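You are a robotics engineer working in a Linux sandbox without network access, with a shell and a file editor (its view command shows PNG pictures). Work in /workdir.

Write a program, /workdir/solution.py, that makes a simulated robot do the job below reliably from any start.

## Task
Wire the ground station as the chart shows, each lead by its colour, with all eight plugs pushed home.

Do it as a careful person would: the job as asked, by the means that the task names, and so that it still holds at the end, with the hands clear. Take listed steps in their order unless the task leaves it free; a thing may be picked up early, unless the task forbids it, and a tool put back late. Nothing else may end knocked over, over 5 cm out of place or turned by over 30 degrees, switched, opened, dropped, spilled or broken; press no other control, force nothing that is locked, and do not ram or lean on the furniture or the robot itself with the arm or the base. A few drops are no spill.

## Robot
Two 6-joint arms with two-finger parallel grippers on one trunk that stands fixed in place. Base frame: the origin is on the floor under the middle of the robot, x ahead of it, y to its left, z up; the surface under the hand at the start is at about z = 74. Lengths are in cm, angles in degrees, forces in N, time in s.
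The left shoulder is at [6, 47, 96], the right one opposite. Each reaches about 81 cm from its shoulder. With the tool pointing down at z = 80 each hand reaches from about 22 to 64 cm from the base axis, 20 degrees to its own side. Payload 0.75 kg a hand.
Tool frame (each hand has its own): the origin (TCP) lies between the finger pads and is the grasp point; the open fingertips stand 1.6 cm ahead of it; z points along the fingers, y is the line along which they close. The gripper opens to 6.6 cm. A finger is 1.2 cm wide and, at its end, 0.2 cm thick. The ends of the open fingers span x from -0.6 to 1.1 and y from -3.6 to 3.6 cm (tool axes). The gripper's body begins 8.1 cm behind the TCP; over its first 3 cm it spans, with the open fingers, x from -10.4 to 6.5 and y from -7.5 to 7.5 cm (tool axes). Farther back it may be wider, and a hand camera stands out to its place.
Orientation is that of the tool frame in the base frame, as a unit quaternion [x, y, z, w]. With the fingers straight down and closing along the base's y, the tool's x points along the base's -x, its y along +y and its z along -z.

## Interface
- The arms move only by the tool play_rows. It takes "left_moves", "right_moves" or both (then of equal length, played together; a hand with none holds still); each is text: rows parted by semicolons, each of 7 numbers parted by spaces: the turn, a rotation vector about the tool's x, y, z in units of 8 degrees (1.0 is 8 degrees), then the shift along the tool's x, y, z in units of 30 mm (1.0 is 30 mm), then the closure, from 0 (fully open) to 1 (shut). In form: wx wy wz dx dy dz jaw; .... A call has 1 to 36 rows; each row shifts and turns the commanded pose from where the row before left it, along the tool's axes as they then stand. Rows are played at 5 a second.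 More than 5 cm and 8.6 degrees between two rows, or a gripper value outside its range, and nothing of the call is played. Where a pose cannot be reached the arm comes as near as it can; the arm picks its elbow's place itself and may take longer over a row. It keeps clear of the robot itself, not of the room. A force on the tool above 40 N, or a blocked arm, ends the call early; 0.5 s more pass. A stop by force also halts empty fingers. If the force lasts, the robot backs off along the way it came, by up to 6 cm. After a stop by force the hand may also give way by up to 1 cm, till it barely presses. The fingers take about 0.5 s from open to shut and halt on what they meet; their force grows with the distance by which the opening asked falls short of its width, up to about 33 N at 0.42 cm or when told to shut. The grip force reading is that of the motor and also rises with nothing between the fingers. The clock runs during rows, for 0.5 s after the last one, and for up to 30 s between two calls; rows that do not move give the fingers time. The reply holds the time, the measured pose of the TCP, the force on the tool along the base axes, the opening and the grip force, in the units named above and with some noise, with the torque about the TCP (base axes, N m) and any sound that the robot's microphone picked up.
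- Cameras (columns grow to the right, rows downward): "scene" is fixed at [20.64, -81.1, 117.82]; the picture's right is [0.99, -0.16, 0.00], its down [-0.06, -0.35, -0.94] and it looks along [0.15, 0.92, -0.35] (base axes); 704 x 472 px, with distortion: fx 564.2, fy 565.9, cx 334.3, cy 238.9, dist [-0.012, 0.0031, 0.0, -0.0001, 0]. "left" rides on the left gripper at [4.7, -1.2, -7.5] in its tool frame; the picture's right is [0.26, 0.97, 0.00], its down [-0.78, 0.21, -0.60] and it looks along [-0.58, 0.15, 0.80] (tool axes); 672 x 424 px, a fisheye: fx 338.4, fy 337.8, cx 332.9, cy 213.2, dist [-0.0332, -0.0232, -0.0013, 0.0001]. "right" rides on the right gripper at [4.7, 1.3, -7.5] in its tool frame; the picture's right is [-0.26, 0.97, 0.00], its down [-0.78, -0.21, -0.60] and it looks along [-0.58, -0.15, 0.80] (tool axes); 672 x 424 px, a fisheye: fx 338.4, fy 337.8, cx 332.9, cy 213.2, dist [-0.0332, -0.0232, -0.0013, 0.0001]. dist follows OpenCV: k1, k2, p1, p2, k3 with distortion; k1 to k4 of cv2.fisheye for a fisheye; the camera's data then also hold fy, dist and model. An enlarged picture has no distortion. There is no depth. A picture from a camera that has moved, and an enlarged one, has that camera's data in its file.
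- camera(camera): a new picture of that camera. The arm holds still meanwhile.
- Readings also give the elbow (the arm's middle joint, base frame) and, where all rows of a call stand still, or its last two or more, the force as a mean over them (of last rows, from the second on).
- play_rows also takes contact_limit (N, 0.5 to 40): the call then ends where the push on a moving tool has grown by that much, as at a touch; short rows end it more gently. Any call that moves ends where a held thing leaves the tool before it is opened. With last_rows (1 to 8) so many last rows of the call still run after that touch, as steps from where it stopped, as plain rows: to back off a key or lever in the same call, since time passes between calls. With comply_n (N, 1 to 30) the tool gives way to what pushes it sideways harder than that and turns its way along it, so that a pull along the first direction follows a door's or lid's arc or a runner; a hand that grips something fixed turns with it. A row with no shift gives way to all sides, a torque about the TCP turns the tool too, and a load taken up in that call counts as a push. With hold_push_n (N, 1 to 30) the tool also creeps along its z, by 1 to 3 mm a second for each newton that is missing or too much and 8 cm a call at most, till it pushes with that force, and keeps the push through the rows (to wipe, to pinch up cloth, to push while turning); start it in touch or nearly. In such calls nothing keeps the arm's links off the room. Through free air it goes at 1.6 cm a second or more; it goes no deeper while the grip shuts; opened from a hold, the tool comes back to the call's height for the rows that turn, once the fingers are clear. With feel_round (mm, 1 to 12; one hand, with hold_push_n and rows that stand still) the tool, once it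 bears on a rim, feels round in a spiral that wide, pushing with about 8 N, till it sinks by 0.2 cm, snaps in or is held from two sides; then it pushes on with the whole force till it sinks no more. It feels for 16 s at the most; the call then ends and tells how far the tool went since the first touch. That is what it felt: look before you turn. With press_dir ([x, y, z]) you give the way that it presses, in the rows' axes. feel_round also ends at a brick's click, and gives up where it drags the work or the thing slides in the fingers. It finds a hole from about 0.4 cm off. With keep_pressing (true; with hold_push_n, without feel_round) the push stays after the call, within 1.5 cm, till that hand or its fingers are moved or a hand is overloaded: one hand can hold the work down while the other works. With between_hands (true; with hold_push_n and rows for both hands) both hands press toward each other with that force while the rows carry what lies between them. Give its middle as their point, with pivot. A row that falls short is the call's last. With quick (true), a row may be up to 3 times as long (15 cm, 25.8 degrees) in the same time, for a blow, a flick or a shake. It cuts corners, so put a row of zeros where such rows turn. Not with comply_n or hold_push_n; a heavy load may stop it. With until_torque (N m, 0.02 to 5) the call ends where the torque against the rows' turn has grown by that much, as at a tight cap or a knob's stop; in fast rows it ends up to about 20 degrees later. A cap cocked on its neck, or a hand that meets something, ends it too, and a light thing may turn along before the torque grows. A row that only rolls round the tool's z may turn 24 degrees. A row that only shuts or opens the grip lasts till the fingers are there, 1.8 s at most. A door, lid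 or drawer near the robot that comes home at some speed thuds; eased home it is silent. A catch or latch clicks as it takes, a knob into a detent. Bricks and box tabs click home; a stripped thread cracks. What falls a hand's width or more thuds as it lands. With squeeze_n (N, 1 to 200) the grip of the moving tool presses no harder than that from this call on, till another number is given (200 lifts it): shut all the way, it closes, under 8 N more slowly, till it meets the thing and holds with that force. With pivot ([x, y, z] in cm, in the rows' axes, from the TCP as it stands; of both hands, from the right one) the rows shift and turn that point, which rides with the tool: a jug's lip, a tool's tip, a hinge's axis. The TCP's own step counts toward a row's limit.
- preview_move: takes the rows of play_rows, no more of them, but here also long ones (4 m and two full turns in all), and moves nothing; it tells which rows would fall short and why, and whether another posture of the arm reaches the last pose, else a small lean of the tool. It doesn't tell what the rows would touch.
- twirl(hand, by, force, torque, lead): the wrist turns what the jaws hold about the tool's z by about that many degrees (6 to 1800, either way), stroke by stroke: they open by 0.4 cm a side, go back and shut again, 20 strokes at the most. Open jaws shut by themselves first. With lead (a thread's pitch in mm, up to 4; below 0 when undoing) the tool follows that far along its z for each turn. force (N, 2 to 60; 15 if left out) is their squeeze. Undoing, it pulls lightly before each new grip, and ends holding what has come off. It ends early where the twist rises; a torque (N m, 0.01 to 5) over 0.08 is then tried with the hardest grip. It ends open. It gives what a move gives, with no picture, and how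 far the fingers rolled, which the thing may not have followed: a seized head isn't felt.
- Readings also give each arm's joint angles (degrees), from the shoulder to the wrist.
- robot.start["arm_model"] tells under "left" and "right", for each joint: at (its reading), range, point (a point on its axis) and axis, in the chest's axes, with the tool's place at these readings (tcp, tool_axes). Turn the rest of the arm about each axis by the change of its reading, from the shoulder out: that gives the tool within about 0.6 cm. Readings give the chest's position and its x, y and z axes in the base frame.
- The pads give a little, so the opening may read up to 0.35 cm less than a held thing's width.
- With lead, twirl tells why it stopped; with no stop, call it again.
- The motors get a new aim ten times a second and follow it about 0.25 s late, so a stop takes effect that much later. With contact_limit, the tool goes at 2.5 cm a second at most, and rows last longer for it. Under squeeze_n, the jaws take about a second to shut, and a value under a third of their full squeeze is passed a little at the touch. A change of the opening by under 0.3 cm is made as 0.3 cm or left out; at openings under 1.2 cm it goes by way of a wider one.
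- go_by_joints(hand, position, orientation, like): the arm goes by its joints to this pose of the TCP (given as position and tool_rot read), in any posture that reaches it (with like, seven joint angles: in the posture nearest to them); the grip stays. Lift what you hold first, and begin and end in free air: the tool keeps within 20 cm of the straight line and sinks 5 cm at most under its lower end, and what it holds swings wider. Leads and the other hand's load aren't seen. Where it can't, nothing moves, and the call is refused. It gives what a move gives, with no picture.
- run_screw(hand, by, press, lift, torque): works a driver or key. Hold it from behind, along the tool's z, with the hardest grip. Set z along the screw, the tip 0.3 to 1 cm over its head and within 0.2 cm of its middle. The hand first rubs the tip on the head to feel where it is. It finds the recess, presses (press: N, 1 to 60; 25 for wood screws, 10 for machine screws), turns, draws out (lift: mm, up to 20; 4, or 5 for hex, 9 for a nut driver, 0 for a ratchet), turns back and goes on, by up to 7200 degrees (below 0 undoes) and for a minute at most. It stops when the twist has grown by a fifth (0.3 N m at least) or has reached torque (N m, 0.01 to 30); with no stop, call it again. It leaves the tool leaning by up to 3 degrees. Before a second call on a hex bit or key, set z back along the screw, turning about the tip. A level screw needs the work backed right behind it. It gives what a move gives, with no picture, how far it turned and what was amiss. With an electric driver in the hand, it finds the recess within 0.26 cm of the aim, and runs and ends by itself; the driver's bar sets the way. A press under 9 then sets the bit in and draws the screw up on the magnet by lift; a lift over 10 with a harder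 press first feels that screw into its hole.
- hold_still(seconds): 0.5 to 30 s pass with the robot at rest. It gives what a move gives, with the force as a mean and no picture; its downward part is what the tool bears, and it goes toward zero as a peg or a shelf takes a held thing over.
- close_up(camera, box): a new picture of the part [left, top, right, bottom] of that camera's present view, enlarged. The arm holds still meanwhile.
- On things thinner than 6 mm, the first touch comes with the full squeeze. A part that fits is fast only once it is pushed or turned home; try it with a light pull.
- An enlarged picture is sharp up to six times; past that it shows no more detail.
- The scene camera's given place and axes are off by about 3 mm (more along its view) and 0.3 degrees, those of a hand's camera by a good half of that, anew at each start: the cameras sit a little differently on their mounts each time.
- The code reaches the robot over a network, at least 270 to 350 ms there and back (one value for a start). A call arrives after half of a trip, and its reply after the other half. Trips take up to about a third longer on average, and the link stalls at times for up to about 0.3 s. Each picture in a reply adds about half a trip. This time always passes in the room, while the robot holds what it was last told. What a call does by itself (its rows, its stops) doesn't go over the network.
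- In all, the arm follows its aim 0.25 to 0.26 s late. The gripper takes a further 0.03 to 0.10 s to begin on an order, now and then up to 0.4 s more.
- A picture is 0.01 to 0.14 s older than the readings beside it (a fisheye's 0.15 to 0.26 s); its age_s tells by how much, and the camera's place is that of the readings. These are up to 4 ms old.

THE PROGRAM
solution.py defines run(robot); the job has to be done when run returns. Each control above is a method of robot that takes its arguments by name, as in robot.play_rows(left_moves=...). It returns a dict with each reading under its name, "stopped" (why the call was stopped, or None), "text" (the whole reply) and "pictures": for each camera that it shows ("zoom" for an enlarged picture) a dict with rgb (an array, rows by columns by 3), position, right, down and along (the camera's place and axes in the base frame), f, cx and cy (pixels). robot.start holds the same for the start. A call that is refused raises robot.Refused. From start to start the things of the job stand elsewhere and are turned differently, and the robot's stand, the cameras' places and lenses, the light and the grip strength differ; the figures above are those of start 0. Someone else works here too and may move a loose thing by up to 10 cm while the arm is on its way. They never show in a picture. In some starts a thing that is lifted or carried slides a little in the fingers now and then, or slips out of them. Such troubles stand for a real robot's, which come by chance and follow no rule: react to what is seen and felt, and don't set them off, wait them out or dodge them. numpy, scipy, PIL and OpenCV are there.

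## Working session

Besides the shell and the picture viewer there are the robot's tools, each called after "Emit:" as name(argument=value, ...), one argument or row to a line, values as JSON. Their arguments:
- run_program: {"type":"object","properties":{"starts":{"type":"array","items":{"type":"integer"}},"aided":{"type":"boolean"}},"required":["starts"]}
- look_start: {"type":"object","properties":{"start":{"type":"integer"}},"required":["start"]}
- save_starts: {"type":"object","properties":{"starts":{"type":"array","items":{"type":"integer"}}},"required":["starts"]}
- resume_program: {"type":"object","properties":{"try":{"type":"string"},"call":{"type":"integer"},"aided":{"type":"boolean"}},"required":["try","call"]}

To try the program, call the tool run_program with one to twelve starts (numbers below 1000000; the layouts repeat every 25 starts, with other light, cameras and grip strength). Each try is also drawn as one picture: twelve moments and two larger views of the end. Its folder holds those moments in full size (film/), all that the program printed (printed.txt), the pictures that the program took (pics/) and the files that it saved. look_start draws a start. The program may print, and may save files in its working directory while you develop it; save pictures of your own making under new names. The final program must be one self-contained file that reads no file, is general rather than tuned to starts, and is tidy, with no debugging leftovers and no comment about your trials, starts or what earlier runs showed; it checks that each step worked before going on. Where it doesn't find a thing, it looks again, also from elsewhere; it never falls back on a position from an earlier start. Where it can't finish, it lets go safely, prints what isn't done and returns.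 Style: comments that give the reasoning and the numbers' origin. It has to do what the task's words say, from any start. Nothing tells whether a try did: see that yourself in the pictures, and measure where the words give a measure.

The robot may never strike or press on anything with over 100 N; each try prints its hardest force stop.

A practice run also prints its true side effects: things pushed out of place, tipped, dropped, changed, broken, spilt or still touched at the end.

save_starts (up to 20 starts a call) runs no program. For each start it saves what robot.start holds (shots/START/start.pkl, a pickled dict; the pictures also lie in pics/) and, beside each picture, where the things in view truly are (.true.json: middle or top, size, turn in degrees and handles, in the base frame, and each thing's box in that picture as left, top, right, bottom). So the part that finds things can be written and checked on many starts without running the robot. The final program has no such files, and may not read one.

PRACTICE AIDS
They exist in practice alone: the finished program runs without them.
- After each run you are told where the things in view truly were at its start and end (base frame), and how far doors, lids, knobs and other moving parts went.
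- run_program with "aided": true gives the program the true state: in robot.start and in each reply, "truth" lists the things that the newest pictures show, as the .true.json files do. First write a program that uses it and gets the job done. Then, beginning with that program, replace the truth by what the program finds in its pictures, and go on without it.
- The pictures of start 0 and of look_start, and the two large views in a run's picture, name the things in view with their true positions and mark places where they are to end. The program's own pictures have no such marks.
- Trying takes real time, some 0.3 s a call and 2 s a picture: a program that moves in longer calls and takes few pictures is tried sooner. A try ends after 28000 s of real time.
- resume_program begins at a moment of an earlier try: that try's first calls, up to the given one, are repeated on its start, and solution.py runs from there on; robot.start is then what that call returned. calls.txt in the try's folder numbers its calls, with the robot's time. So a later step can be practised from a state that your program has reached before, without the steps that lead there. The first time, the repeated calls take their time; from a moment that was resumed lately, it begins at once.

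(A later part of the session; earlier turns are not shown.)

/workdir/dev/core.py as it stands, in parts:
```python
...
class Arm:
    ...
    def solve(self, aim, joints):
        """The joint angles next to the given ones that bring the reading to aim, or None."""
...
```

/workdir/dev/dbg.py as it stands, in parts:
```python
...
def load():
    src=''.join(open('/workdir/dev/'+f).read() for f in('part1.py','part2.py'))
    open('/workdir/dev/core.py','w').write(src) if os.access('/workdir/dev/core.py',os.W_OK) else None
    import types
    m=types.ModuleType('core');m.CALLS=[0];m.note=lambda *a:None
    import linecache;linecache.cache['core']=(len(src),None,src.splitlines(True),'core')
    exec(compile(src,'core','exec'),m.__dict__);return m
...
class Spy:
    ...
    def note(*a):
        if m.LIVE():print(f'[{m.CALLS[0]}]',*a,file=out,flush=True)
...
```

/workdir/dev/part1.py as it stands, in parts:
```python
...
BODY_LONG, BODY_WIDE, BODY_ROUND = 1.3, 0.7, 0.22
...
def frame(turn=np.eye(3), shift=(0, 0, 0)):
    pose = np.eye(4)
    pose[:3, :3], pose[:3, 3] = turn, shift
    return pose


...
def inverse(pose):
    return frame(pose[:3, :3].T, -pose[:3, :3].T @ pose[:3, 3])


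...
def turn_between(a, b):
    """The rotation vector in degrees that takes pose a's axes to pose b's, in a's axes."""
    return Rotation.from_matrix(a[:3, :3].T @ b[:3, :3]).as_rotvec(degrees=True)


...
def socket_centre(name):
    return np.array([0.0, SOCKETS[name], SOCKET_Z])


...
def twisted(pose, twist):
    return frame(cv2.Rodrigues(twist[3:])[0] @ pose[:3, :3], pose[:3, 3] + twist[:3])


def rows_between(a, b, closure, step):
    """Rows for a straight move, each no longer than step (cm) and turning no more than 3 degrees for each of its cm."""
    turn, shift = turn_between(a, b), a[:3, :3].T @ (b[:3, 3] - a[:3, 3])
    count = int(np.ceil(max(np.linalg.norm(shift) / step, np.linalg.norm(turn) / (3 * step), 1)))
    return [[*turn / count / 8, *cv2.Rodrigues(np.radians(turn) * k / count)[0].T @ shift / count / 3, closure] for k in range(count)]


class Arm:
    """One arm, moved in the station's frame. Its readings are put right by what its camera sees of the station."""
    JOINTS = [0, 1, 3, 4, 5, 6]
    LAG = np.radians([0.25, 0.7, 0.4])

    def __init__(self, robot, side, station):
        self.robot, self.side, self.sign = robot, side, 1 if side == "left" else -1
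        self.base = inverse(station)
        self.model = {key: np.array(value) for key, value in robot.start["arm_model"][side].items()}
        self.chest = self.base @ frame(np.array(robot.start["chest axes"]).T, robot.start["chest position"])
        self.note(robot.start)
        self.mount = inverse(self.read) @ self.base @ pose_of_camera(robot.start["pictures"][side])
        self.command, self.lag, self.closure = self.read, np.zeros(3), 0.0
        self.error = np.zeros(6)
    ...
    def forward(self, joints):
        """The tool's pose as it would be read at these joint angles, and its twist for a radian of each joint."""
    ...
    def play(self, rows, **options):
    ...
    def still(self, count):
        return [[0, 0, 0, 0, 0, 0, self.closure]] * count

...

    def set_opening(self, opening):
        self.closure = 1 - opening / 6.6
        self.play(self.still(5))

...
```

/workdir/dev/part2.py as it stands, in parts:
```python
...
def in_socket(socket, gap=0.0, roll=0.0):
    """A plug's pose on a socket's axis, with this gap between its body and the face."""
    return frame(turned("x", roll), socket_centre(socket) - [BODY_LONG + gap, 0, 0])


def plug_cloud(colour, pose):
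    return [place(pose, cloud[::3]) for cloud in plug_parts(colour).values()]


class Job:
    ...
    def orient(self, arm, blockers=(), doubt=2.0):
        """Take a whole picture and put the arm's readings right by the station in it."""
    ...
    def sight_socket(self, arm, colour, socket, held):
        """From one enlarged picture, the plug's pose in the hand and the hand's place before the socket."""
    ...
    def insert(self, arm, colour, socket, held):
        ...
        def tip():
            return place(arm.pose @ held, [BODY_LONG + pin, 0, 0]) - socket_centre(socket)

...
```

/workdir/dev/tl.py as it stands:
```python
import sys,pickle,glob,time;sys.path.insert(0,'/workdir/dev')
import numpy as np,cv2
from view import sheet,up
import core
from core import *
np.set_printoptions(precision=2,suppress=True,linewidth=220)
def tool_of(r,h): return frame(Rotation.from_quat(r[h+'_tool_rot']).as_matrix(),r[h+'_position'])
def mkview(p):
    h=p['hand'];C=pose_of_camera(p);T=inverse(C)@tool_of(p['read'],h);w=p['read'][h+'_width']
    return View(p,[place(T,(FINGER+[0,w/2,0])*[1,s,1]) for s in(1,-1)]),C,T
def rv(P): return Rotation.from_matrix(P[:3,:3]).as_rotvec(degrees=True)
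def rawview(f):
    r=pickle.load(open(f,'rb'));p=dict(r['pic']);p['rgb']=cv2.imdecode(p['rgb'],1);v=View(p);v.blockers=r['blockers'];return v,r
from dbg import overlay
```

```bash
cd /workdir && cat dev/part2.py dev/dbg.py solution.py dev/t_k.py
```

```text
# ---------------------------------------------------------------- the job
WIRING = {"black": ("POWER OUT A", "MONITOR DC IN"), "red": ("POWER OUT B", "RECEIVER DC IN"),
          "yellow": ("RECEIVER AV OUT", "RECORDER AV IN"), "white": ("MONITOR AV IN", "RECORDER AV OUT")}
COLOUR_OF = {socket: colour for colour, sockets in WIRING.items() for socket in sockets}
SURE = 0.68
MODE = {"MONITOR AV IN": dict(comply_n=1), "RECORDER AV OUT": dict(feel_round=2), "POWER OUT B": dict(comply_n=1), "RECEIVER DC IN": dict(feel_round=2)}
REACH = 58.5
Grasp = namedtuple("Grasp", "arm tilt")


class Failed(Exception):
    """A step did not work; the hand may still hold a plug."""


def shifted(pose, x=0.0, y=0.0, z=0.0):
    return frame(pose[:3, :3], pose[:3, 3] + [x, y, z])


def backed(pose, distance):
    return pose @ frame(shift=[0, 0, -distance])


def pointing(tilt):
    return turned("y", 180 - tilt)


def hand_on_plug(tilt):
    """The tool's pose in the frame of a lying plug, with the fingertips on the table beside its middle."""
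    return frame(pointing(tilt), [-0.1, 0, -BODY_WIDE - (pointing(tilt) @ FINGER[0])[2]])


def in_socket(socket, gap=0.0, roll=0.0):
    """A plug's pose on a socket's axis, with this gap between its body and the face."""
    return frame(turned("x", roll), socket_centre(socket) - [BODY_LONG + gap, 0, 0])


def plug_cloud(colour, pose):
    return [place(pose, cloud[::3]) for cloud in plug_parts(colour).values()]


class Job:
    def __init__(self, robot):
        self.robot = robot
        station = self.find_station()
        self.arms = [Arm(robot, side, station) for side in ("right", "left")]
        self.working = None
        self.loose = {colour: [] for colour in WIRING}
        self.seated = {}

    def find_station(self):
        picture = self.robot.start["pictures"]["scene"]
        view, camera = View(picture), pose_of_camera(picture)
        fit = fit_station(view, inverse(camera) @ search_station(view, camera), SOCKETS, 0.4, [2, 2, 0.4])
        station = camera @ fit.pose
        return frame(turned("z", heading(station)), [*station[:2, 3], TABLE_Z])

    def park(self, arm):
        if arm.pose[2, 3] < 15:
            arm.move(shifted(arm.pose, x=-3, z=16 - arm.pose[2, 3]))
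        arm.move(arm.base @ frame(pointing(0), [30, 36 * arm.sign, TABLE_Z + 26]), step=2.8)

    def use(self, arm):
        if arm is not self.working:
            self.park(self.arms[self.arms[0] is arm])
            self.working = arm

    def seated_bodies(self):
        return [body for socket, pose in self.seated.items() for body in plug_cloud(COLOUR_OF[socket], pose)]

    def orient(self, arm, blockers=(), doubt=2.0):
        """Take a whole picture and put the arm's readings right by the station in it."""
        view = arm.look([*self.seated_bodies(), *blockers])
        fit = fit_station(view, inverse(arm.camera), SOCKETS, doubt, 0.35 * doubt)
        rings, board = matched(fit, "ring"), matched(fit, "board")
        note("orient", np.round([*rings, *board], 2), np.round(twist_between(arm.camera, inverse(fit.pose)) * [1, 1, 1, 57, 57, 57], 2))
        if rings[0] >= 15 and rings[1] > 0.7 and board[0] >= 12:
            arm.place_camera(inverse(fit.pose))
        return view

    def spot_plugs(self, arm, view):
        """Bring the list of loose plugs up to date with what this view shows of the table."""
        table = TableMap(view, arm.camera, (-30, -40), (4, 38))
        for colour, known in self.loose.items():
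            found = [pose for score, pose in table.plugs(colour) if score > SURE]
            unseen = [pose for pose in known if all(apart(pose, other) > 2.5 for other in found)
                      and not view.shows(place(inverse(arm.camera) @ pose, grid([-3.5, 2], [-1.3, 1.3], [0]))).all()]
            self.loose[colour] = (found + unseen)[:sum(socket not in self.seated for socket in WIRING[colour])]
        note("loose", {c: [np.round([*p[:2, 3], heading(p)], 1).tolist() for p in v] for c, v in self.loose.items()})

    def survey(self, arm, x, y):
        self.use(arm)
        arm.move(frame(pointing(0), [x, y, 22]), step=2.8, opening=6.6)
        self.spot_plugs(arm, self.orient(arm, doubt=3.0))

    def reaches(self, arm, pose):
        wrist, shoulder = place(pose, [0, 0, -20]), place(arm.chest, arm.model["point"][1])
        return np.linalg.norm(wrist - shoulder) < REACH

    def roll_for(self, arm, socket, tool_on_plug):
        return next((roll for roll in -arm.sign * np.arange(0, 26, 2.5) if self.reaches(arm, in_socket(socket, 0, roll) @ tool_on_plug)), None)

    def fit_plug(self, arm, colour, prior, spread, reaches, also=np.zeros((0, 3))):
        view = arm.look(close_on=np.vstack([*plug_cloud(colour, prior)[:3], also]))
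        fit = fit_outline(view, inverse(arm.camera) @ prior, plug_outline(colour), spread, reaches, margin=None)
        note("plug", fit.shares, np.round(fit_outline.last[-1], 2))
        return view, fit

    def pick(self, arm, colour, plug, tilt):
        self.use(arm)
        grip = hand_on_plug(tilt)
        arm.move(backed(plug @ grip, 7), opening=4.0)
        self.spot_plugs(arm, self.orient(arm))
        if not self.loose[colour]:
            raise Failed("the plug is gone")
        plug = min(self.loose[colour], key=lambda pose: apart(pose, plug))
        arm.move(backed(plug @ grip, 3), step=1.2, opening=3.0)
        plug = arm.camera @ self.fit_plug(arm, colour, plug, [2, 2, 4, 0.5, 0.5, 0.4], (0.5, 0.3, 0.2, 0.1, 0.06))[1].pose
        level = frame(turned("z", heading(plug)), plug[:3, 3])
        arm.move(backed(level @ grip, 1), shifted(level @ grip, z=-0.15), step=0.6, free=False)
        note("down", np.round(arm.force, 1), np.round((inverse(level @ grip) @ arm.pose)[:3, 3], 2))
        plug = arm.camera @ self.fit_plug(arm, colour, plug, [2, 2, 2, 0.3, 0.3, 0.3], (0.3, 0.2, 0.1, 0.05))[1].pose
        held = inverse(arm.pose) @ plug
        note("before", np.round((held @ grip)[:3, 3], 2), np.round(turn_between(inverse(grip), held), 1))
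        arm.set_opening(0)
        note("width", arm.opening)
        if not 1.1 < arm.opening < 1.5:
            raise Failed("the fingers did not close on the plug alone")
        self.loose[colour] = [pose for pose in self.loose[colour] if apart(pose, plug) > 2]
        pitch = turn_between(inverse(grip), held)[1]
        held = frame(grip[:3, :3].T @ turned("y", pitch), held[:3, 3] * [1, 0, 1])
        arm.move(shifted(arm.pose, z=2), shifted(arm.pose, x=min(0, -7 - plug[0, 3]), z=6.5), step=1.0)
        fit = self.fit_plug(arm, colour, arm.pose @ held, [1.5, 1.5, 1.5, 0.1, 0.2, 0.1], (0.25, 0.15, 0.08, 0.05))[1]
        held = arm.mount @ fit.pose
        note("held", np.round((held @ grip)[:3, 3], 2), np.round(turn_between(inverse(grip), held), 1))
        return held

    def sight_socket(self, arm, colour, socket, held):
        """From one enlarged picture, the plug's pose in the hand and the hand's place before the socket."""
        ring = disc(0, RING) + socket_centre(socket)
        view, fit = self.fit_plug(arm, colour, arm.pose @ held, [0.7, 0.7, 0.7, 0.05, 0.05, 0.05], (0.12, 0.06, 0.04), ring)
        view.blockers += plug_cloud(colour, fit.pose)
        edges = socket_outline(socket, True)
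        mouth = fit_outline(view, inverse(arm.camera), lambda _: edges, [0.01] * 3 + [0.3] * 3, (0.4, 0.25, 0.12, 0.06, 0.04), socket_centre(socket), margin=0.006)
        note("mouth", mouth.shares, np.round(fit_outline.last[-1][3:], 2))
        if matched(mouth)[0] >= 8 and matched(mouth)[1] > 0.6:
            arm.place_camera(inverse(mouth.pose))
        return arm.mount @ fit.pose

    def insert(self, arm, colour, socket, held):
        pin = PINS[colour].length
        roll = self.roll_for(arm, socket, inverse(held))

        def at(gap):
            return in_socket(socket, gap, roll) @ inverse(held)

        def tip():
            return place(arm.pose @ held, [BODY_LONG + pin, 0, 0]) - socket_centre(socket)

        arm.move(shifted(at(pin + 3.5), z=3), shifted(at(pin + 3.5)), at(pin + 2.5), step=1.5)
        self.orient(arm, plug_cloud(colour, arm.pose @ held))
        for gap in (1.7, 1.3, 1.0, 0.8, 0.6, 0.45, 0.3, 0.15, 0.0, -0.15):
            arm.move(at(pin + gap), step=0.3)
            if gap < 0.1: note("creep", gap, np.round(tip(), 2), np.round(arm.force, 1))
            if gap in (1.0, 0.45):
                held = self.sight_socket(arm, colour, socket, held)
                note("tip", np.round(tip(), 2), np.round(turn_between(in_socket(socket, 0, roll), arm.pose @ held), 1))
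        axis = [float(v) for v in arm.pose[0, :3]]
        note("before push", np.round(arm.force, 1))
        for push in (10, 18, 25):
            arm.play(arm.still(12), hold_push_n=push, press_dir=axis, **MODE[socket])
            note("push", push, np.round(tip(), 2), np.round(arm.force, 1), np.round(turn_between(in_socket(socket, 0, roll), arm.pose @ held), 1))
            if tip()[0] > pin + 0.05:
                break
        arm.command, arm.lag = arm.read, np.zeros(3)
        held = self.sight_socket(arm, colour, socket, held)
        note("tip", np.round(tip(), 2))
        arm.move(arm.pose, step=0.3, free=False)
        arm.set_opening(2.4)
        arm.move(backed(arm.pose, 3), shifted(backed(arm.pose, 7)), step=1.0)
        self.seated[socket] = in_socket(socket, 0, roll)
        self.fit_plug(arm, colour, self.seated[socket], [2, 2, 2, 0.3, 0.3, 0.3], (0.3, 0.2, 0.1, 0.05))

    def run(self):
        right, left = self.arms
        self.survey(left, -13, 16)
        self.survey(right, -13, -14)
        for colour in ("white", "red"):
            for socket in WIRING[colour]:
                side = np.sign(SOCKETS[socket] - np.mean([SOCKETS[name] for name in WIRING[colour]]))
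                plug = max(self.loose[colour], key=lambda pose: side * pose[1, 3])
                arm = right if colour == "white" else left
                note("=====", colour, socket, arm.side, "call", CALLS[0])
                self.insert(arm, colour, socket, self.pick(arm, colour, plug, 25))
                self.survey(arm, -13, plug[1, 3])


def run(robot):
    Job(robot).run()
"""Development wrapper: logs views and fits of core."""
import sys,os,pickle,builtins,traceback
import numpy as np,cv2
np.set_printoptions(precision=2,suppress=True,linewidth=250)
def load():
    src=''.join(open('/workdir/dev/'+f).read() for f in('part1.py','part2.py'))
    open('/workdir/dev/core.py','w').write(src) if os.access('/workdir/dev/core.py',os.W_OK) else None
    import types
    m=types.ModuleType('core');m.CALLS=[0];m.note=lambda *a:None
    import linecache;linecache.cache['core']=(len(src),None,src.splitlines(True),'core')
    exec(compile(src,'core','exec'),m.__dict__);return m
def overlay(v,lasts):
    im=np.clip(v.rgb[...,::-1],0,255).astype(np.uint8).copy()
    for f,m,c,px,*_ in lasts:
        for b,g in zip(px,m):cv2.circle(im,tuple((b*16).astype(int)),16,(0,255,0) if g else (255,0,255),-1,cv2.LINE_AA,4)
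    return np.ascontiguousarray(im[::-1,::-1])
def slim(r):
    r=dict(r)
    if r.get('pictures'):
        r['pictures']={k:{**p,'rgb':cv2.imencode('.png',p['rgb'],[cv2.IMWRITE_PNG_COMPRESSION,1])[1]} for k,p in r['pictures'].items()}
    return r
def fat(r):
    for p in (r.get('pictures') or {}).values():p['rgb']=cv2.imdecode(p['rgb'],1)
    return r
class Spy:
    def __init__(s,robot,m,replay):
        s.r=robot;s.m=m;s.Refused=robot.Refused;s.t=0;s.pic=None;s.truth=None;s.upto=0;s.tape=open('tape.pkl','wb')
        if replay:
            s.old=open('/workdir/runs/'+replay[0]+'/tape.pkl','rb');s.upto=replay[1];s.start=fat(pickle.load(s.old))
        else:s.start=robot.start
        pickle.dump(slim(s.start),s.tape);m.LIVE=lambda:m.CALLS[0]>=s.upto
    def __getattr__(s,n):
        def g(**k):
            if s.m.CALLS[0]<s.upto:
                r=fat(pickle.load(s.old));assert r['call'][0]==n,(r['call'],n)
            else:r=getattr(s.r,n)(**k)
            pickle.dump({**slim(r),'call':(n,k)},s.tape);s.tape.flush()
            s.m.CALLS[0]+=1;s.t=r.get('t',s.t)
            if r.get('pictures'):s.pic=list(r['pictures'].values())[0];s.truth=r.get('truth')
            extra=[l for l in r.get('text','').splitlines() if not l.startswith(('left','right','chest','t:','stops so far'))] if n=='play_rows' else []
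            if extra:s.m.note('TEXT',' | '.join(extra)[:300])
            return r
        return g
def run(robot,entry=None,keep=True,replay=None):
    m=load();log=[];spy=Spy(robot,m,replay);out=open('log.txt','w');os.makedirs('ov',exist_ok=True);os.makedirs('raw',exist_ok=True)
    def note(*a):
        if m.LIVE():print(f'[{m.CALLS[0]}]',*a,file=out,flush=True)
    m.note=note
    look=m.Arm.look;fo=m.fit_outline
    def look2(arm,*a,**k):
        v=look(arm,*a,**k);v.n=m.CALLS[0];v.lasts=[]
        cv2.imwrite(f'ov/{v.n:03d}.jpg',overlay(v,[]))
        if keep:
            p=dict(spy.pic);p['rgb']=cv2.imencode('.jpg',p['rgb'],[1,97,cv2.IMWRITE_JPEG_SAMPLING_FACTOR,cv2.IMWRITE_JPEG_SAMPLING_FACTOR_444])[1]
            v.rec=dict(pic=p,blockers=list(v.blockers),camera=arm.camera,pose=arm.pose,read=arm.read,base=arm.base,side=arm.side,opening=arm.opening,truth=spy.truth,fits=[])
            pickle.dump(v.rec,open(f'raw/{v.n:03d}.pkl','wb'))
        return v
    def fo2(view,prior,outline,spread,reaches,*a,**k):
        fo2.last=(np.zeros((0,2)),[],[],[],[],np.zeros(6))
        r=fo(view,prior,outline,spread,reaches,*a,**k)
        if hasattr(view,'n'):
            view.lasts.append(fo2.last);cv2.imwrite(f'ov/{view.n:03d}.jpg',overlay(view,view.lasts))
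            if keep:
                view.rec['fits'].append(dict(prior=prior,pose=r.pose,shares=r.shares,spread=spread,reaches=reaches,caller=sys._getframe(1).f_code.co_name,colour=sys._getframe(1).f_locals.get('colour')));pickle.dump(view.rec,open(f'raw/{view.n:03d}.pkl','wb'))
        return r
    m.Arm.look=look2;m.fit_outline=fo2
    try:(entry or (lambda m,r:m.run(r)))(m,spy)
    except Exception:
        note(traceback.format_exc());print(traceback.format_exc()[-600:])
import sys; sys.path.insert(0,'/workdir/dev')
import dbg,pickle,numpy as np
from scipy.spatial.transform import Rotation
def entry(m,robot):
    job=m.Job(robot);rng=np.random.default_rng(0);log=[]
    for arm,ys in ((job.arms[0],(-7,-20)),(job.arms[1],(19,))):
        job.survey(arm,-13,ys[0])
        for y in ys:
            arm.move(m.frame(m.pointing(35),[-4,y,9]),opening=0)
            for mode in('face','table'):
                P=m.frame(m.pointing(35),[-0.9,y,6.0]) if mode=='face' else m.frame(m.pointing(25),[-4.5,y+3,1.9])
                d=np.array([1.,0,0]) if mode=='face' else np.array([0,0,-1.])
                arm.move(m.shifted(P,*(-3*d)));arm.move(m.shifted(P,*(-0.5*d)),step=0.5)
                base=arm.command
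                for k in range(30):
                    depth=min(1.3,0.15*k)
                    t=np.concatenate([d*depth,[0,0,0]])
                    if k>8:t+=np.concatenate([rng.normal(size=3)*0.2,np.radians(rng.normal(size=3)*1.5)])
                    c=m.twisted(base,t)
                    ok=arm.play(m.rows_between(arm.command,c,1,0.4)+arm.still(3))
                    if not ok:break
                    arm.command=c;r=arm.reply;R=arm.base[:3,:3]
                    log.append((arm.side,y,mode,m.twist_between(arm.read,c),arm.forward(arm.joints)[1],R@r[arm.side+'_mean force'],R@r[arm.side+'_moment'],arm.joints))
                arm.move(m.shifted(P,*(-3*d)),m.frame(m.pointing(30),[-5,y,9]))
    pickle.dump(log,open('log.pkl','wb'))
def run(robot): dbg.run(robot,entry)
from tl import *
from t_joint import plot
log=pickle.load(open(sorted(glob.glob('runs/*/log.pkl'))[-1],'rb'))
G={}
for side,y,mode,tw,J,F,M,q in log:
    lag=np.degrees(np.linalg.solve(J,tw));tau=-J.T@np.concatenate([F/100,M])
    G.setdefault((side,y,mode),[]).append([*lag,*tau,*F,*M])
cols=[(255,0,0),(0,0,255),(0,160,0),(200,0,200),(0,150,200),(0,0,0)];X=[];C=[]
for (k,v),c in zip(G.items(),cols):
    v=np.array(v);print(k,len(v),'F',v[8,12:],'slopes Nm/rad',np.array([np.degrees(1/np.polyfit(v[:,6+j],v[:,j],1)[0]) for j in range(6)]).round());X.append(v);C+=[c]*len(v)
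X=np.vstack(X)
cv2.imwrite('pics/a.png',np.vstack([np.hstack([plot(X[:,j],X[:,6+j],C,400,330,f'J{j+1} lag/tau') for j in r]) for r in((0,1,2),(3,4,5))]))
```

```bash
cd /workdir && sed -i 's/v\[8,12:\]/v[-1,12:]/' dev/t_k.py && rm -f pics/a.png && python dev/t_k.py; sed -n 362,390p dev/part1.py; grep -c . runs/011_start0/log.txt; grep TEXT runs/011_start0/log.txt | cut -c1-260 | head -20
```

```text
No module named 'matplotlib'
('right', -7, 'face') 7 F [-28.61 -20.65  16.91   0.    -0.01  -0.11] slopes Nm/rad [  80.  481.  346.   62.  127. -157.]
('right', -7, 'table') 30 F [-5.27 -5.8   7.11 -0.18  0.17 -0.02] slopes Nm/rad [   261. -11801.    349.    156.  -2443.     30.]
('right', -20, 'face') 5 F [-28.14 -11.91  16.62  -0.09   0.02  -0.11] slopes Nm/rad [110. 290. 221. 436. 174.  -4.]
('right', -20, 'table') 30 F [-0.44 -1.92  6.71 -0.07  0.05  0.04] slopes Nm/rad [158. 488. 287.  58. 218.  26.]
('left', 19, 'face') 9 F [-29.82  19.78  16.68  -0.11  -0.02   0.02] slopes Nm/rad [ 71. 307. 278.  71. 115.  31.]
('left', 19, 'table') 30 F [-3.14  0.79 13.3   0.41  0.35  0.03] slopes Nm/rad [  154.   945.   281.  -216. -1980.    20.]
    spread = [turn_spread] * 3 + list(np.broadcast_to(shift_spread, 3))
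    start = climb(station_scorer(view, 2.5), prior, spread, pivot)
    edges = station_outline(free_sockets)
    return fit_outline(view, prior, lambda _: edges, spread, (0.7, 0.5, 0.3, 0.2, 0.15), pivot, start)


# ---------------------------------------------------------------- the plugs
def disc(x, radius):
    angle = np.radians(np.arange(0, 360, 15))
    return np.stack([np.full_like(angle, x), radius * np.cos(angle), radius * np.sin(angle)], 1)


def plug_parts(colour):
    """Body, boot, pin and the cord's beginning as convex clouds; x runs toward the pin from the body's middle."""
    ball = np.vstack([disc(np.sin(a), np.cos(a)) for a in np.radians(np.arange(-90, 91, 15))])
    corners = grid(*[[BODY_ROUND - half, half - BODY_ROUND] for half in (BODY_LONG, BODY_WIDE, BODY_WIDE)])
    tip, radius, tail = BODY_LONG + PINS[colour].length, PINS[colour].radius, -BODY_LONG - BOOT
    return {"body": (corners[:, None] + BODY_ROUND * ball).reshape(-1, 3),
            "boot": np.vstack([disc(-BODY_LONG, BOOT_WIDE), disc(tail, BOOT_NARROW)]),
            "pin": np.vstack([disc(BODY_LONG, radius), disc(tip - 0.12, radius), disc(tip, radius - 0.08)]),
            "cord": np.vstack([disc(tail, CORD), disc(tail - 1.2, CORD + 0.05)])}


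def plug_outline(colour):
    parts = plug_parts(colour)

    def outline(pose):
        seen = {name: place(pose, cloud) for name, cloud in parts.items()}
        edges = {}
7
[14] TEXT stopped in row 2 (right hand): the force on the tool passed its limit at 40 N (the readings are from after the stop); the commanded pose is now the measured one
[57] TEXT stopped in row 4 (right hand): the force on the tool passed its limit at 40 N (the readings are from after the stop); the commanded pose is now the measured one
[108] TEXT stopped in row 3 (left hand): the force on the tool passed its limit at 40 N (the readings are from after the stop); the commanded pose is now the measured one
```

View /workdir/pics/a.png

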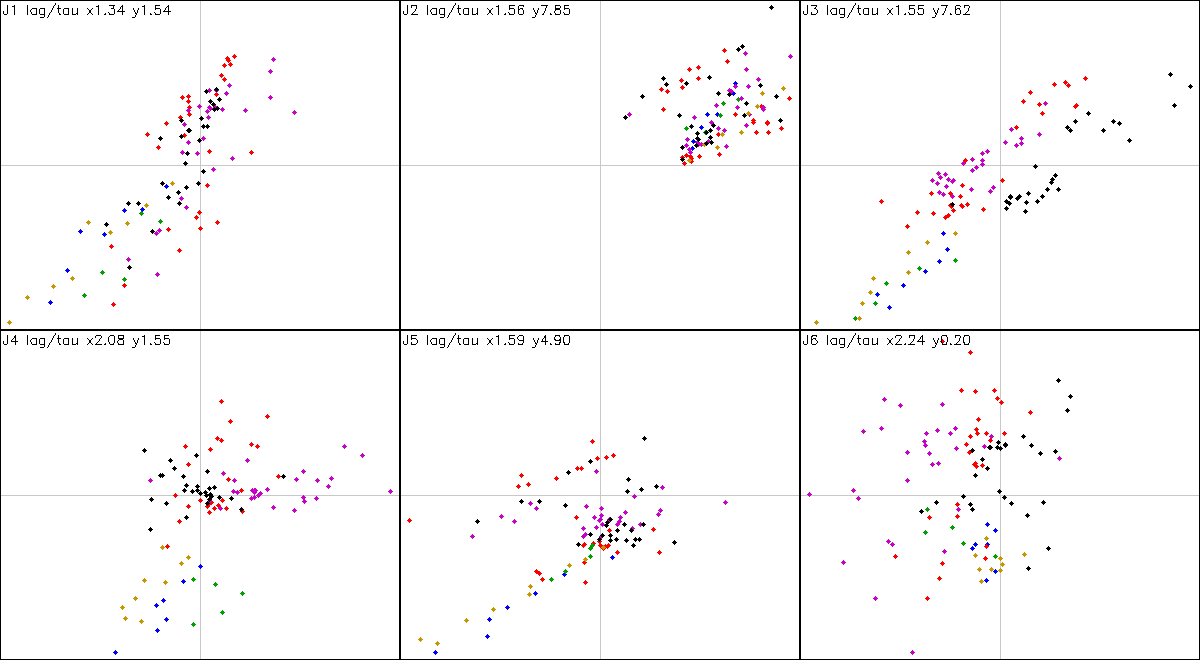

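```bash
cd /workdir && cat > /tmp/a.py <<'E'
import pickle,numpy as np
np.set_printoptions(precision=2,suppress=True,linewidth=250)
log=pickle.load(open('runs/011_start0/log.pkl','rb'))
for side,y,mode,tw,J,F,M,q in log:
    if mode=='face':
        lag=np.degrees(np.linalg.solve(J,tw));tau=-J.T@np.concatenate([F/100,M])
        print(side,y,tw[:3],np.degrees(tw[3:]),'F',F,'M',M,'lag',lag,'tau',tau)
print(q)
E
python /tmp/a.py; cat runs/010_start0/log.txt | grep -E "push|TEXT|=====|tip" | cut -c1-220 | head -50
```

```text
right -7 [ 0.18 -0.15 -0.46] [-0.37  0.2  -0.18] F [-11.29  -8.94   5.31] M [ 0.07 -0.05 -0.02] lag [-0.22  0.72 -0.44  0.01  0.1  -0.14] tau [-0.2   0.78 -3.16 -0.67 -1.86 -0.06]
right -7 [ 0.31 -0.16 -0.46] [-0.19  0.09  0.  ] F [-14.35 -11.     7.05] M [ 0.03 -0.04 -0.02] lag [-0.39  0.73 -0.41 -0.17 -0.28 -0.14] tau [-0.41  1.13 -3.89 -0.81 -2.36 -0.04]
right -7 [ 0.44 -0.16 -0.46] [-0.12 -0.06  0.15] F [-17.27 -13.19   9.33] M [ 0.02  0.   -0.11] lag [-0.5   0.79 -0.47 -0.38 -0.51 -0.15] tau [-0.43  1.77 -4.46 -0.99 -2.91 -0.1 ]
right -7 [ 0.58 -0.14 -0.43] [ 0.13 -0.17  0.11] F [-20.04 -15.13  11.4 ] M [ 0.   -0.02 -0.05] lag [-0.64  0.84 -0.58 -0.45 -0.73 -0.05] tau [-0.64  2.4  -4.94 -1.03 -3.34 -0.04]
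right -7 [ 0.72 -0.15 -0.43] [ 0.24 -0.17  0.15] F [-21.94 -16.74  12.07] M [ 0.   -0.02 -0.07] lag [-0.8   0.92 -0.75 -0.35 -0.88 -0.27] tau [-0.62  2.38 -5.57 -1.17 -3.71 -0.06]
right -7 [ 0.85 -0.15 -0.43] [ 0.24 -0.28  0.15] F [-25.46 -18.78  15.06] M [-0.02 -0.04 -0.09] lag [-0.89  1.04 -0.95 -0.44 -0.89 -0.31] tau [-0.98  3.42 -5.97 -1.27 -4.21 -0.06]
right -7 [ 0.98 -0.15 -0.43] [ 0.42 -0.53  0.33] F [-28.61 -20.65  16.91] M [ 0.   -0.01 -0.11] lag [-1.    1.05 -0.86 -0.88 -1.3  -0.05] tau [-1.28  3.89 -6.58 -1.47 -4.67 -0.09]
right -20 [ 0.15 -0.15 -0.39] [-0.22  0.24 -0.14] F [-16.86  -7.58   9.67] M [-0.    0.02 -0.09] lag [-0.27  0.67 -0.35 -0.07 -0.06 -0.05] tau [-0.53  1.72 -4.41 -0.79 -1.49 -0.07]
right -20 [ 0.29 -0.15 -0.4 ] [-0.22  0.24 -0.14] F [-17.55  -8.23   9.7 ] M [ 0.03  0.04 -0.05] lag [-0.39  0.82 -0.62  0.16 -0.07 -0.41] tau [-0.45  1.56 -4.78 -0.83 -1.59 -0.06]
right -20 [ 0.42 -0.15 -0.39] [-0.22  0.24 -0.14] F [-21.74  -8.95  12.69] M [-0.07  0.01 -0.07] lag [-0.51  0.94 -0.88  0.44 -0.08 -0.81] tau [-1.06  2.36 -5.46 -0.93 -1.83 -0.02]
right -20 [ 0.54 -0.16 -0.36] [-0.14  0.13  0.  ] F [-25.43 -11.01  15.3 ] M [-0.05  0.05 -0.09] lag [-0.65  0.96 -0.96  0.23 -0.27 -0.83] tau [-1.01  2.92 -6.39 -1.1  -2.26 -0.04]
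right -20 [ 0.68 -0.16 -0.36] [-0.   -0.01 -0.07] F [-28.14 -11.91  16.62] M [-0.09  0.02 -0.11] lag [-0.77  1.08 -1.12 -0.07 -0.38 -0.53] tau [-1.21  3.1  -7.1  -1.22 -2.5  -0.04]
left 19 [ 0.18  0.15 -0.45] [0.35 0.07 0.17] F [-10.01   7.31   3.68] M [-0.11 -0.05  0.02] lag [-0.18  0.7  -0.34 -0.39  0.02  0.27] tau [-0.18  0.19 -3.14 -0.49 -1.55 -0.07]
left 19 [ 0.33  0.15 -0.45] [0.27 0.07 0.03] F [-12.91   9.05   6.07] M [-0.11 -0.04  0.04] lag [-0.36  0.81 -0.56 -0.12 -0.11 -0.23] tau [-0.38  0.96 -3.58 -0.58 -1.92 -0.09]
left 19 [ 0.47  0.16 -0.45] [ 0.12 -0.04  0.12] F [-14.22   9.79   6.23] M [-0.12 -0.03 -0.01] lag [-0.48  0.92 -0.71 -0.19 -0.24 -0.15] tau [-0.54  0.81 -4.06 -0.65 -2.1  -0.05]
left 19 [ 0.61  0.18 -0.44] [ 0.04 -0.29 -0.02] F [-18.07  12.57   8.77] M [-0.13 -0.    0.01] lag [-0.6   0.96 -0.71 -0.58 -0.55  0.  ] tau [-0.63  1.44 -4.96 -0.8  -2.72 -0.08]
left 19 [ 0.76  0.18 -0.44] [-0.13 -0.29  0.17] F [-19.04  13.41   9.33] M [-0.09 -0.02  0.05] lag [-0.74  1.1  -0.98 -0.36 -0.56 -0.09] tau [-0.54  1.54 -5.24 -0.82 -2.95 -0.09]
left 19 [ 0.89  0.19 -0.44] [-0.21 -0.51  0.04] F [-23.23  15.52  12.16] M [-0.13 -0.04  0.03] lag [-0.85  1.16 -1.   -0.67 -0.84  0.  ] tau [-1.05  2.43 -5.9  -0.97 -3.41 -0.09]
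left 19 [ 1.02  0.21 -0.44] [-0.33 -0.65  0.01] F [-25.31  17.01  13.57] M [-0.16  0.01  0.  ] lag [-0.98  1.22 -1.07 -0.8  -1.06  0.03] tau [-1.14  2.78 -6.37 -1.06 -3.72 -0.08]
left 19 [ 1.16  0.22 -0.44] [-0.52 -0.76 -0.16] F [-28.75  19.44  15.9 ] M [-0.14 -0.04  0.04] lag [-1.16  1.26 -1.09 -0.77 -1.42 -0.2 ] tau [-1.23  3.42 -7.1  -1.15 -4.3  -0.1 ]
left 19 [ 1.31  0.23 -0.44] [-0.58 -0.75  0.06] F [-29.82  19.78  16.68] M [-0.11 -0.02  0.02] lag [-1.28  1.43 -1.42 -0.61 -1.29 -0.28] tau [-1.46  3.64 -7.26 -1.18 -4.42 -0.07]
[ 41.4  37.9   0.   99.  -27.5  23.9  62.7]
[6] ===== white MONITOR AV IN right call 6
[21] tip [-1.05 -0.17 -0.07] [-0.  -0.1 -0.6]
[25] tip [-0.32  0.03 -0.07] [-0.1 -0.1  0.1]
[29] before push [-6.6 -5.9  2.4]
[30] push 10 [ 1.01 -0.01 -0.11] [-19.7 -11.1   5.4] [-0.8  1.4  0.3]
[31] push 18 [ 1.16 -0.06 -0.09] [-25.7 -10.1   5.6] [-1.4  3.   1.1]
[32] TEXT stopped in row 4 (right hand): the force on the tool passed its limit at 40 N (the readings are from after the stop); the commanded pose is now the measured one
[32] push 25 [ 1.16 -0.02 -0.17] [0.9 0.9 1.9] [-1.9  3.8  1.2]
[33] tip [ 0.98  0.   -0.09]
[39] ===== white RECORDER AV OUT right call 39
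[54] tip [-1.04  0.12 -0.07] [ 0.1 -0.4  0.2]
[58] tip [-0.39  0.1  -0.02] [-0.1  0.1 -0. ]
[62] before push [-7.  -3.7  1.8]
[63] TEXT the right tool went since the first touch: [0.58, -0.01, 0.05] | stopped in row 12 (right hand): it sank and bears again, or is held from two sides; the commanded pose is now the measured one
[63] push 10 [ 1.11 -0.06 -0.1 ] [-0.3  0.9  3.3] [-0.2  1.3 -0.6]
[64] TEXT the right tool went since the first touch: [0.18, -0.14, 0.03]
[64] push 18 [ 1.35 -0.26 -0.2 ] [-13.   10.1  -2.8] [-0.3  5.6  2.5]
[65] TEXT the right tool went since the first touch: [0.09, 0.0, 0.01]
[65] push 25 [ 1.41 -0.27 -0.2 ] [-21.3   6.8  -8.3] [-0.9  5.9  2.9]
[66] tip [ 1.08 -0.   -0.15]
[72] ===== red POWER OUT B left call 72
[88] tip [-0.8  -0.04 -0.04] [-0.4 -0.1  0.8]
[92] tip [-0.35  0.03  0.05] [-0.2 -0.   0.2]
[96] before push [-8.4  7.   0.2]
[97] push 10 [ 0.53 -0.05 -0.16] [-16.   9.   6.] [0.6 1.6 0.1]
[98] TEXT heard: snap
[98] push 18 [ 1.17 -0.09 -0.19] [-17.9   4.7   6.2] [ 1.1  3.1 -0.8]
[99] tip [ 1.16 -0.07 -0.18]
[105] ===== red RECEIVER DC IN left call 105
[120] tip [-1.06 -0.13  0.01] [-0.3  0.1  0. ]
[124] tip [-0.26  0.06 -0.05] [-0.5 -0.2  0.4]
[128] before push [-9.9 11.3  2.2]
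[129] TEXT the left tool went since the first touch: [0.55, 0.01, 0.07] | stopped in row 12 (left hand): the force on the tool passed its limit at 40 N (the readings are from after the stop); the commanded pose is now th
[129] push 10 [ 0.73 -0.1  -0.08] [ 5.  -7.3  2.8] [ 1.1  2.8 -0.6]
[130] TEXT the left tool went since the first touch: [0.05, -0.02, 0.04] | stopped in row 12 (left hand): the force on the tool passed its limit at 40 N (the readings are from after the stop); the commanded pose is now t
[130] push 18 [ 0.71 -0.15 -0.13] [ 8.  -8.9  4. ] [ 2.9  5.1 -1.2]
[131] TEXT the left tool went since the first touch: [0.02, -0.02, 0.03] | stopped in row 12 (left hand): the force on the tool passed its limit at 40 N (the readings are from after the stop); the commanded pose is now t
[131] push 25 [ 0.69 -0.2  -0.15] [ 1.7 -1.1  2.3] [ 4.2  6.9 -1.2]
[132] tip [ 0.68 -0.17 -0.11]
```

```bash
cd /workdir && cat > /tmp/a.py <<'E'
import pickle,numpy as np
np.set_printoptions(precision=2,suppress=True,linewidth=250)
log=pickle.load(open('runs/011_start0/log.pkl','rb'))
G={}
for side,y,mode,tw,J,F,M,q in log:
    if mode=='face':G.setdefault((side,y),[]).append((tw,J,F,M))
W=np.array([1/0.015]*3+[1/np.radians(0.1)]*3)
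A=[];b=[]
for k,v in G.items():
    tw=np.array([x[0] for x in v]);tau=np.array([-x[1].T@np.concatenate([x[2]/100,x[3]*0]) for x in v]);J=v[0][1]
    tw-=tw.mean(0);tau-=tau.mean(0)
    for t,u in zip(tw,tau):A.append(W[:,None]*J*u);b.append(W*t)
A=np.vstack(A);b=np.concatenate(b)
c=np.linalg.lstsq(A,b,rcond=None)[0];cov=np.linalg.inv(A.T@A)*np.var(A@c-b)
print(1/c,np.sqrt(np.diag(cov))/c,np.std(A@c-b))
c[5]=1/30
for k,v in G.items():
    J=v[0][1];C=J@np.diag(c)@J.T
    print(k,'per 10N x',C[:,0]*0.1*[1,1,1,57,57,57],'y',C[:,1]*0.1*[1,1,1,57,57,57],'z',C[:,2]*0.1*[1,1,1,57,57,57])
E
python /tmp/a.py; sed -n 20,36p runs/010_start0/calls.txt | cut -c1-150; for r in 008 009; do grep -E "TEXT|=====|push" runs/${r}_start0/log.txt | cut -c1-160 | head -40; done
```

```text
[ 97.35 323.51 282.84  29.49 174.53  -0.05] [ 0.07  0.09  0.12  0.16  0.18 -0.42] 2.4269926844324234
('right', -7) per 10N x [ 1.86 -1.34  0.67 -0.45 -1.55 -0.89] y [-1.34  2.4   0.48  1.17 -0.43  2.79] z [ 0.67  0.48  1.46  0.51 -1.88  0.88]
('right', -20) per 10N x [ 1.08 -0.69  0.61 -0.16 -1.18 -0.38] y [-0.69  2.32  0.37  0.84 -0.51  2.99] z [ 0.61  0.37  1.06  0.35 -1.48  0.67]
('left', 19) per 10N x [ 1.68  1.27  0.62  0.27 -1.41  0.9 ] y [ 1.27  2.43 -0.47  1.3   0.39  2.5 ] z [ 0.62 -0.47  1.36 -0.71 -1.68 -0.66]
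20 39.4 s play_rows
21 39.7 s close_up
22 41.6 s play_rows
23 43.1 s play_rows
24 44.5 s play_rows
25 44.9 s close_up
26 46.6 s play_rows
27 48.0 s play_rows
28 49.5 s play_rows
29 50.9 s play_rows
30 54.2 s play_rows
31 57.4 s play_rows
32 58.9 s play_rows
33 59.3 s close_up
34 61.0 s play_rows
35 63.0 s play_rows
36 65.8 s play_rows
[6] ===== white MONITOR AV IN right call 6
[27] push 1.0999999999999999 [ 0.22 -0.02  0.05] [-8.7 -5.9  1.9] None []
[28] push 0.5999999999999999 [ 0.34 -0.    0.04] [-13.8  -9.8   5.8] None []
[29] push -0.1 [ 0.86 -0.06  0.01] [-16.2 -11.2   7.7] None []
[30] push -0.6 [ 1.01 -0.03 -0.01] [-21.3 -13.3  11.5] None []
[31] push -1.2 [ 1.52 -0.05 -0.08] [-21.4 -13.8  10.2] None []
[38] ===== white RECORDER AV OUT right call 38
[59] push 1.0999999999999999 [ 0.3   0.3  -0.18] [-7.1 -4.   2.8] None []
[60] push 0.5999999999999999 [ 0.33  0.3  -0.41] [-11.5  -3.1   3.4] None []
[61] push -0.1 [ 0.39  0.44 -0.8 ] [-19.   -6.5   7.2] None []
[62] push -0.6 [ 0.46  0.54 -1.08] [-22.6  -6.8  11.7] None []
[63] push -1.2 [ 0.51  0.66 -1.43] [-30.3  -6.9  10.4] None []
[70] ===== red POWER OUT B left call 70
[92] push 0.7 [ 0.14 -0.28  0.07] [-9.5  7.3  2.2] None []
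[93] push 0.19999999999999996 [ 0.22 -0.51 -0.11] [-13.    8.4   3.2] None []
[94] push -0.1 [ 0.23 -0.69 -0.22] [-13.7  10.6   2.2] None []
[95] push -0.6 [ 0.26 -0.91 -0.31] [-15.7   8.8   2.9] None []
[96] push -1.2 [ 0.28 -1.27 -0.65] [-20.6  12.9   4.3] None []
[103] ===== red RECEIVER DC IN left call 103
[124] push 0.7 [ 0.11 -0.24  0.21] [-10.5  11.7   1.2] None []
[125] push 0.19999999999999996 [ 0.13 -0.49  0.15] [-12.9  12.5   3.1] None []
[126] push -0.1 [ 0.14 -0.67  0.06] [-15.3  12.7   3.2] None []
[127] push -0.6 [ 0.16 -0.93 -0.13] [-17.   12.4   3.5] None []
[128] push -1.2 [ 0.16 -1.32 -0.33] [-20.3  16.2   3.5] None []
[6] ===== white MONITOR AV IN right call 6
[31] push 0.2 [ 0.38  0.01 -0.09] [-21.2 -13.8  12.2] [] []
[32] push -0.1 [ 0.42 -0.   -0.11] [-22.1 -12.7  14.4] [] []
[33] push -0.4 [ 0.47 -0.01 -0.36] [-19.5 -10.2  14. ] [] []
[34] push -0.7 [ 0.48 -0.02 -0.55] [-24.5 -14.6  13.8] [] []
[35] push -1.0 [ 0.56 -0.03 -0.8 ] [-26.  -14.5  13.2] [] []
[36] push -1.3 [ 0.67 -0.04 -1.14] [-26.6 -16.   11.3] [] []
[43] ===== white RECORDER AV OUT right call 43
[68] push 0.2 [ 0.39 -0.07 -0.27] [-19.4  -6.8  10.2] [] []
[69] push -0.1 [ 0.45 -0.08 -0.58] [-17.7  -5.7  10.9] [] []
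[70] push -0.4 [ 0.51 -0.1  -0.71] [-18.9  -4.7  11.2] [] []
[71] push -0.7 [ 0.64 -0.09 -0.98] [-21.5  -6.8   9. ] [] []
[72] push -1.0 [ 0.73 -0.16 -1.13] [-23.9  -8.2   9.6] [] []
[73] push -1.3 [ 1.06 -0.1  -1.21] [-23.4  -7.9   8.5] [] []
[80] ===== red POWER OUT B left call 80
[106] push 0.2 [ 0.28 -0.03 -0.14] [-14.5   8.8   6.3] [] []
[107] push -0.1 [ 0.32 -0.04 -0.16] [-18.6  12.9   8. ] [] []
[108] push -0.4 [ 0.37 -0.08 -0.2 ] [-21.4  14.5  10.4] [] []
[109] push -0.7 [ 0.4  -0.08 -0.2 ] [-22.   14.3  12.4] [] []
[110] push -1.0 [ 0.46 -0.12 -0.22] [-20.8  10.2  14.8] [] []
[111] push -1.3 [ 0.43 -0.12 -0.2 ] [ 2.8 -2.9  4.9] ['stops so far: 1, the hardest at 40 N', 'stopped in row 10 (left hand): the force on the tool passed its l
[118] ===== red RECEIVER DC IN left call 118
[143] push 0.2 [ 0.26 -0.05 -0.05] [-20.3  19.4   6. ] ['stops so far: 1, the hardest at 40 N'] ['stops so far']
[144] push -0.1 [ 0.28 -0.07 -0.06] [-23.3  21.7   7.2] ['stops so far: 1, the hardest at 40 N'] ['stops so far']
[145] push -0.4 [ 0.3  -0.08 -0.06] [-22.2  17.7   8.6] ['stops so far: 1, the hardest at 40 N'] ['stops so far']
[146] push -0.7 [ 0.29 -0.08 -0.06] [-0.1 -0.5  2.7] ['stops so far: 2, the hardest at 40 N', 'stopped in row 8 (left hand): the force on the tool passed its li
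```

```bash
cd /workdir && python - <<'E'
import re
s=open('dev/part1.py').read()
s=s.replace('''    LAG = np.radians([0.25, 0.7, 0.4])
''','''    LAG = np.radians([0.25, 0.7, 0.4])
    STIFFNESS = np.array([85, 320, 280, 50, 150, 30])
''')
s=s.replace('''    def set_opening(self, opening):''','''    def press(self, goal, force, step=0.5):
        """Command the pose from which the soft joints, giving way to this force on the TCP, come to rest at the goal."""
        twists = self.forward(self.joints)[1]
        give = twists[:3].T @ force / 100 / self.STIFFNESS + np.concatenate([self.lag, [0, 0, 0]])
        command = twisted(twisted(goal, -self.error), twists @ give)
        rows, self.command = rows_between(self.command, command, self.closure, step), command
        return self.play(rows + self.still(2))

    def set_opening(self, opening):''')
open('dev/part1.py','w').write(s)
s=open('dev/part2.py').read()
a=s.index('        axis = [float(v)');b=s.index('        arm.command, arm.lag = arm.read')
s=s[:a]+'''        free = arm.force
        note("before push", np.round(arm.force, 1))
        bias, trim = np.zeros(3), np.zeros(3)
        for push in (2, 4, 6, 8, 10, 12, 14, 16, 18, 20, 22, 24, 26, 28, 30):
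            want = np.array([push, 0, 0])
            plug = arm.pose @ held
            goal = frame(Rotation.from_rotvec(trim, degrees=True).as_matrix() @ in_socket(socket, 0, roll)[:3, :3])
            goal[:3, 3] = socket_centre(socket) + tip() - goal[:3, 0] * (BODY_LONG + pin)
            ok = arm.press(goal @ inverse(held), want + bias)
            felt = free - arm.force
            turn = turn_between(in_socket(socket, 0, roll), arm.pose @ held)
            note("push", push, np.round(tip(), 2), np.round(felt, 1), np.round(turn, 1), np.round(bias, 1), np.round(trim, 1))
            if not ok or "snap" in arm.reply["text"]:
                break
            trim -= 0.5 * turn
            if push in (10, 16, 22):
                self.orient(arm, plug_cloud(colour, arm.pose @ held), 1.0)
                held = self.sight_socket(arm, colour, socket, held)
                note("seen", np.round(tip(), 2), np.round(turn_between(in_socket(socket, 0, roll), arm.pose @ held), 1))
        arm.press(arm.pose, np.zeros(3))
'''+s[b:].replace('        arm.command, arm.lag = arm.read, np.zeros(3)\n','',1)
open('dev/part2.py','w').write(s)
E
cat > solution.py <<'E'
import sys; sys.path.insert(0,'/workdir/dev')
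import dbg
def run(robot): dbg.run(robot, replay=('010_start0', 29))
E
```

```text
(no output)
```

Emit:
resume_program(
  try="010_start0",
  call=29,
)

```text
start 0: the program ran to its end; ended at 295 s after 152 calls; force stops 0; side effects: none; picture: runs/012_start0/film.png
truly, at the start (base frame, cm): power lead middle [30.9, -4.9, 74.3]; power plug middle [40.1, 2.8, 74.7], turned -68.0 degrees; power plug middle [42.8, -3.8, 74.7], turned -68.0 degrees; power lead middle [34.1, 20.7, 74.3]; power plug middle [45.6, 24.3, 74.7], turned -90.0 degrees; power plug middle [45.5, 17.1, 74.7], turned -90.0 degrees; video lead middle [34.8, -17.4, 74.3]; video plug middle [45.4, -11.1, 74.7], turned -76.0 degrees; video plug middle [47.1, -18.1, 74.7], turned -76.0 degrees; video lead middle [27.2, -22.3, 74.4]; video plug middle [39.5, -22.4, 74.7], turned -107.0 degrees; video plug middle [37.4, -29.3, 74.7], turned -107.0 degrees; propeller carton middle [42.0, 36.0, 74.9], turned -6.0 degrees; wiring chart middle [72.3, 5.7, 87.3], turned -84.0 degrees
truly, at the end (base frame, cm): power lead middle [38.1, 8.2, 76.4]; power plug middle [49.3, 11.6, 78.4], turned -90.0 degrees; power plug middle [49.3, 4.2, 78.4], turned -90.0 degrees; power lead middle [34.1, 20.7, 74.3]; power plug middle [45.6, 24.3, 74.7], turned -90.0 degrees; power plug middle [45.5, 17.1, 74.7], turned -90.0 degrees; video lead middle [35.7, -18.7, 74.3]; video plug middle [45.4, -11.1, 74.7], turned -74.0 degrees; video plug middle [47.7, -17.8, 74.7], turned -67.0 degrees; video lead middle [38.2, -20.6, 76.3]; video plug middle [49.5, -14.6, 78.4], turned -90.0 degrees; video plug middle [49.5, -27.0, 78.4], turned -90.0 degrees; wiring chart middle [72.3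, 5.7, 87.3], turned -84.0 degrees; propeller carton middle [42.0, 36.0, 74.9], turned -6.0 degrees
truly, parts that move: brown pizza-style box right side turns from 90 (shut) to 0 (open) degrees: 0 at the start, 0 to 0 on the way, 0 at the end; brown pizza-style box right front ear turns from 90 (shut) to 0 (open) degrees: -0 at the start, -0 to -0 on the way, -0 at the end; brown pizza-style box wall top turns from 90 (shut) to 0 (open) degrees: -0 at the start, -0 to -0 on the way, -0 at the end; brown pizza-style box right back ear turns from 90 (shut) to 0 (open) degrees: 0 at the start, 0 to 0 on the way, 0 at the end
```

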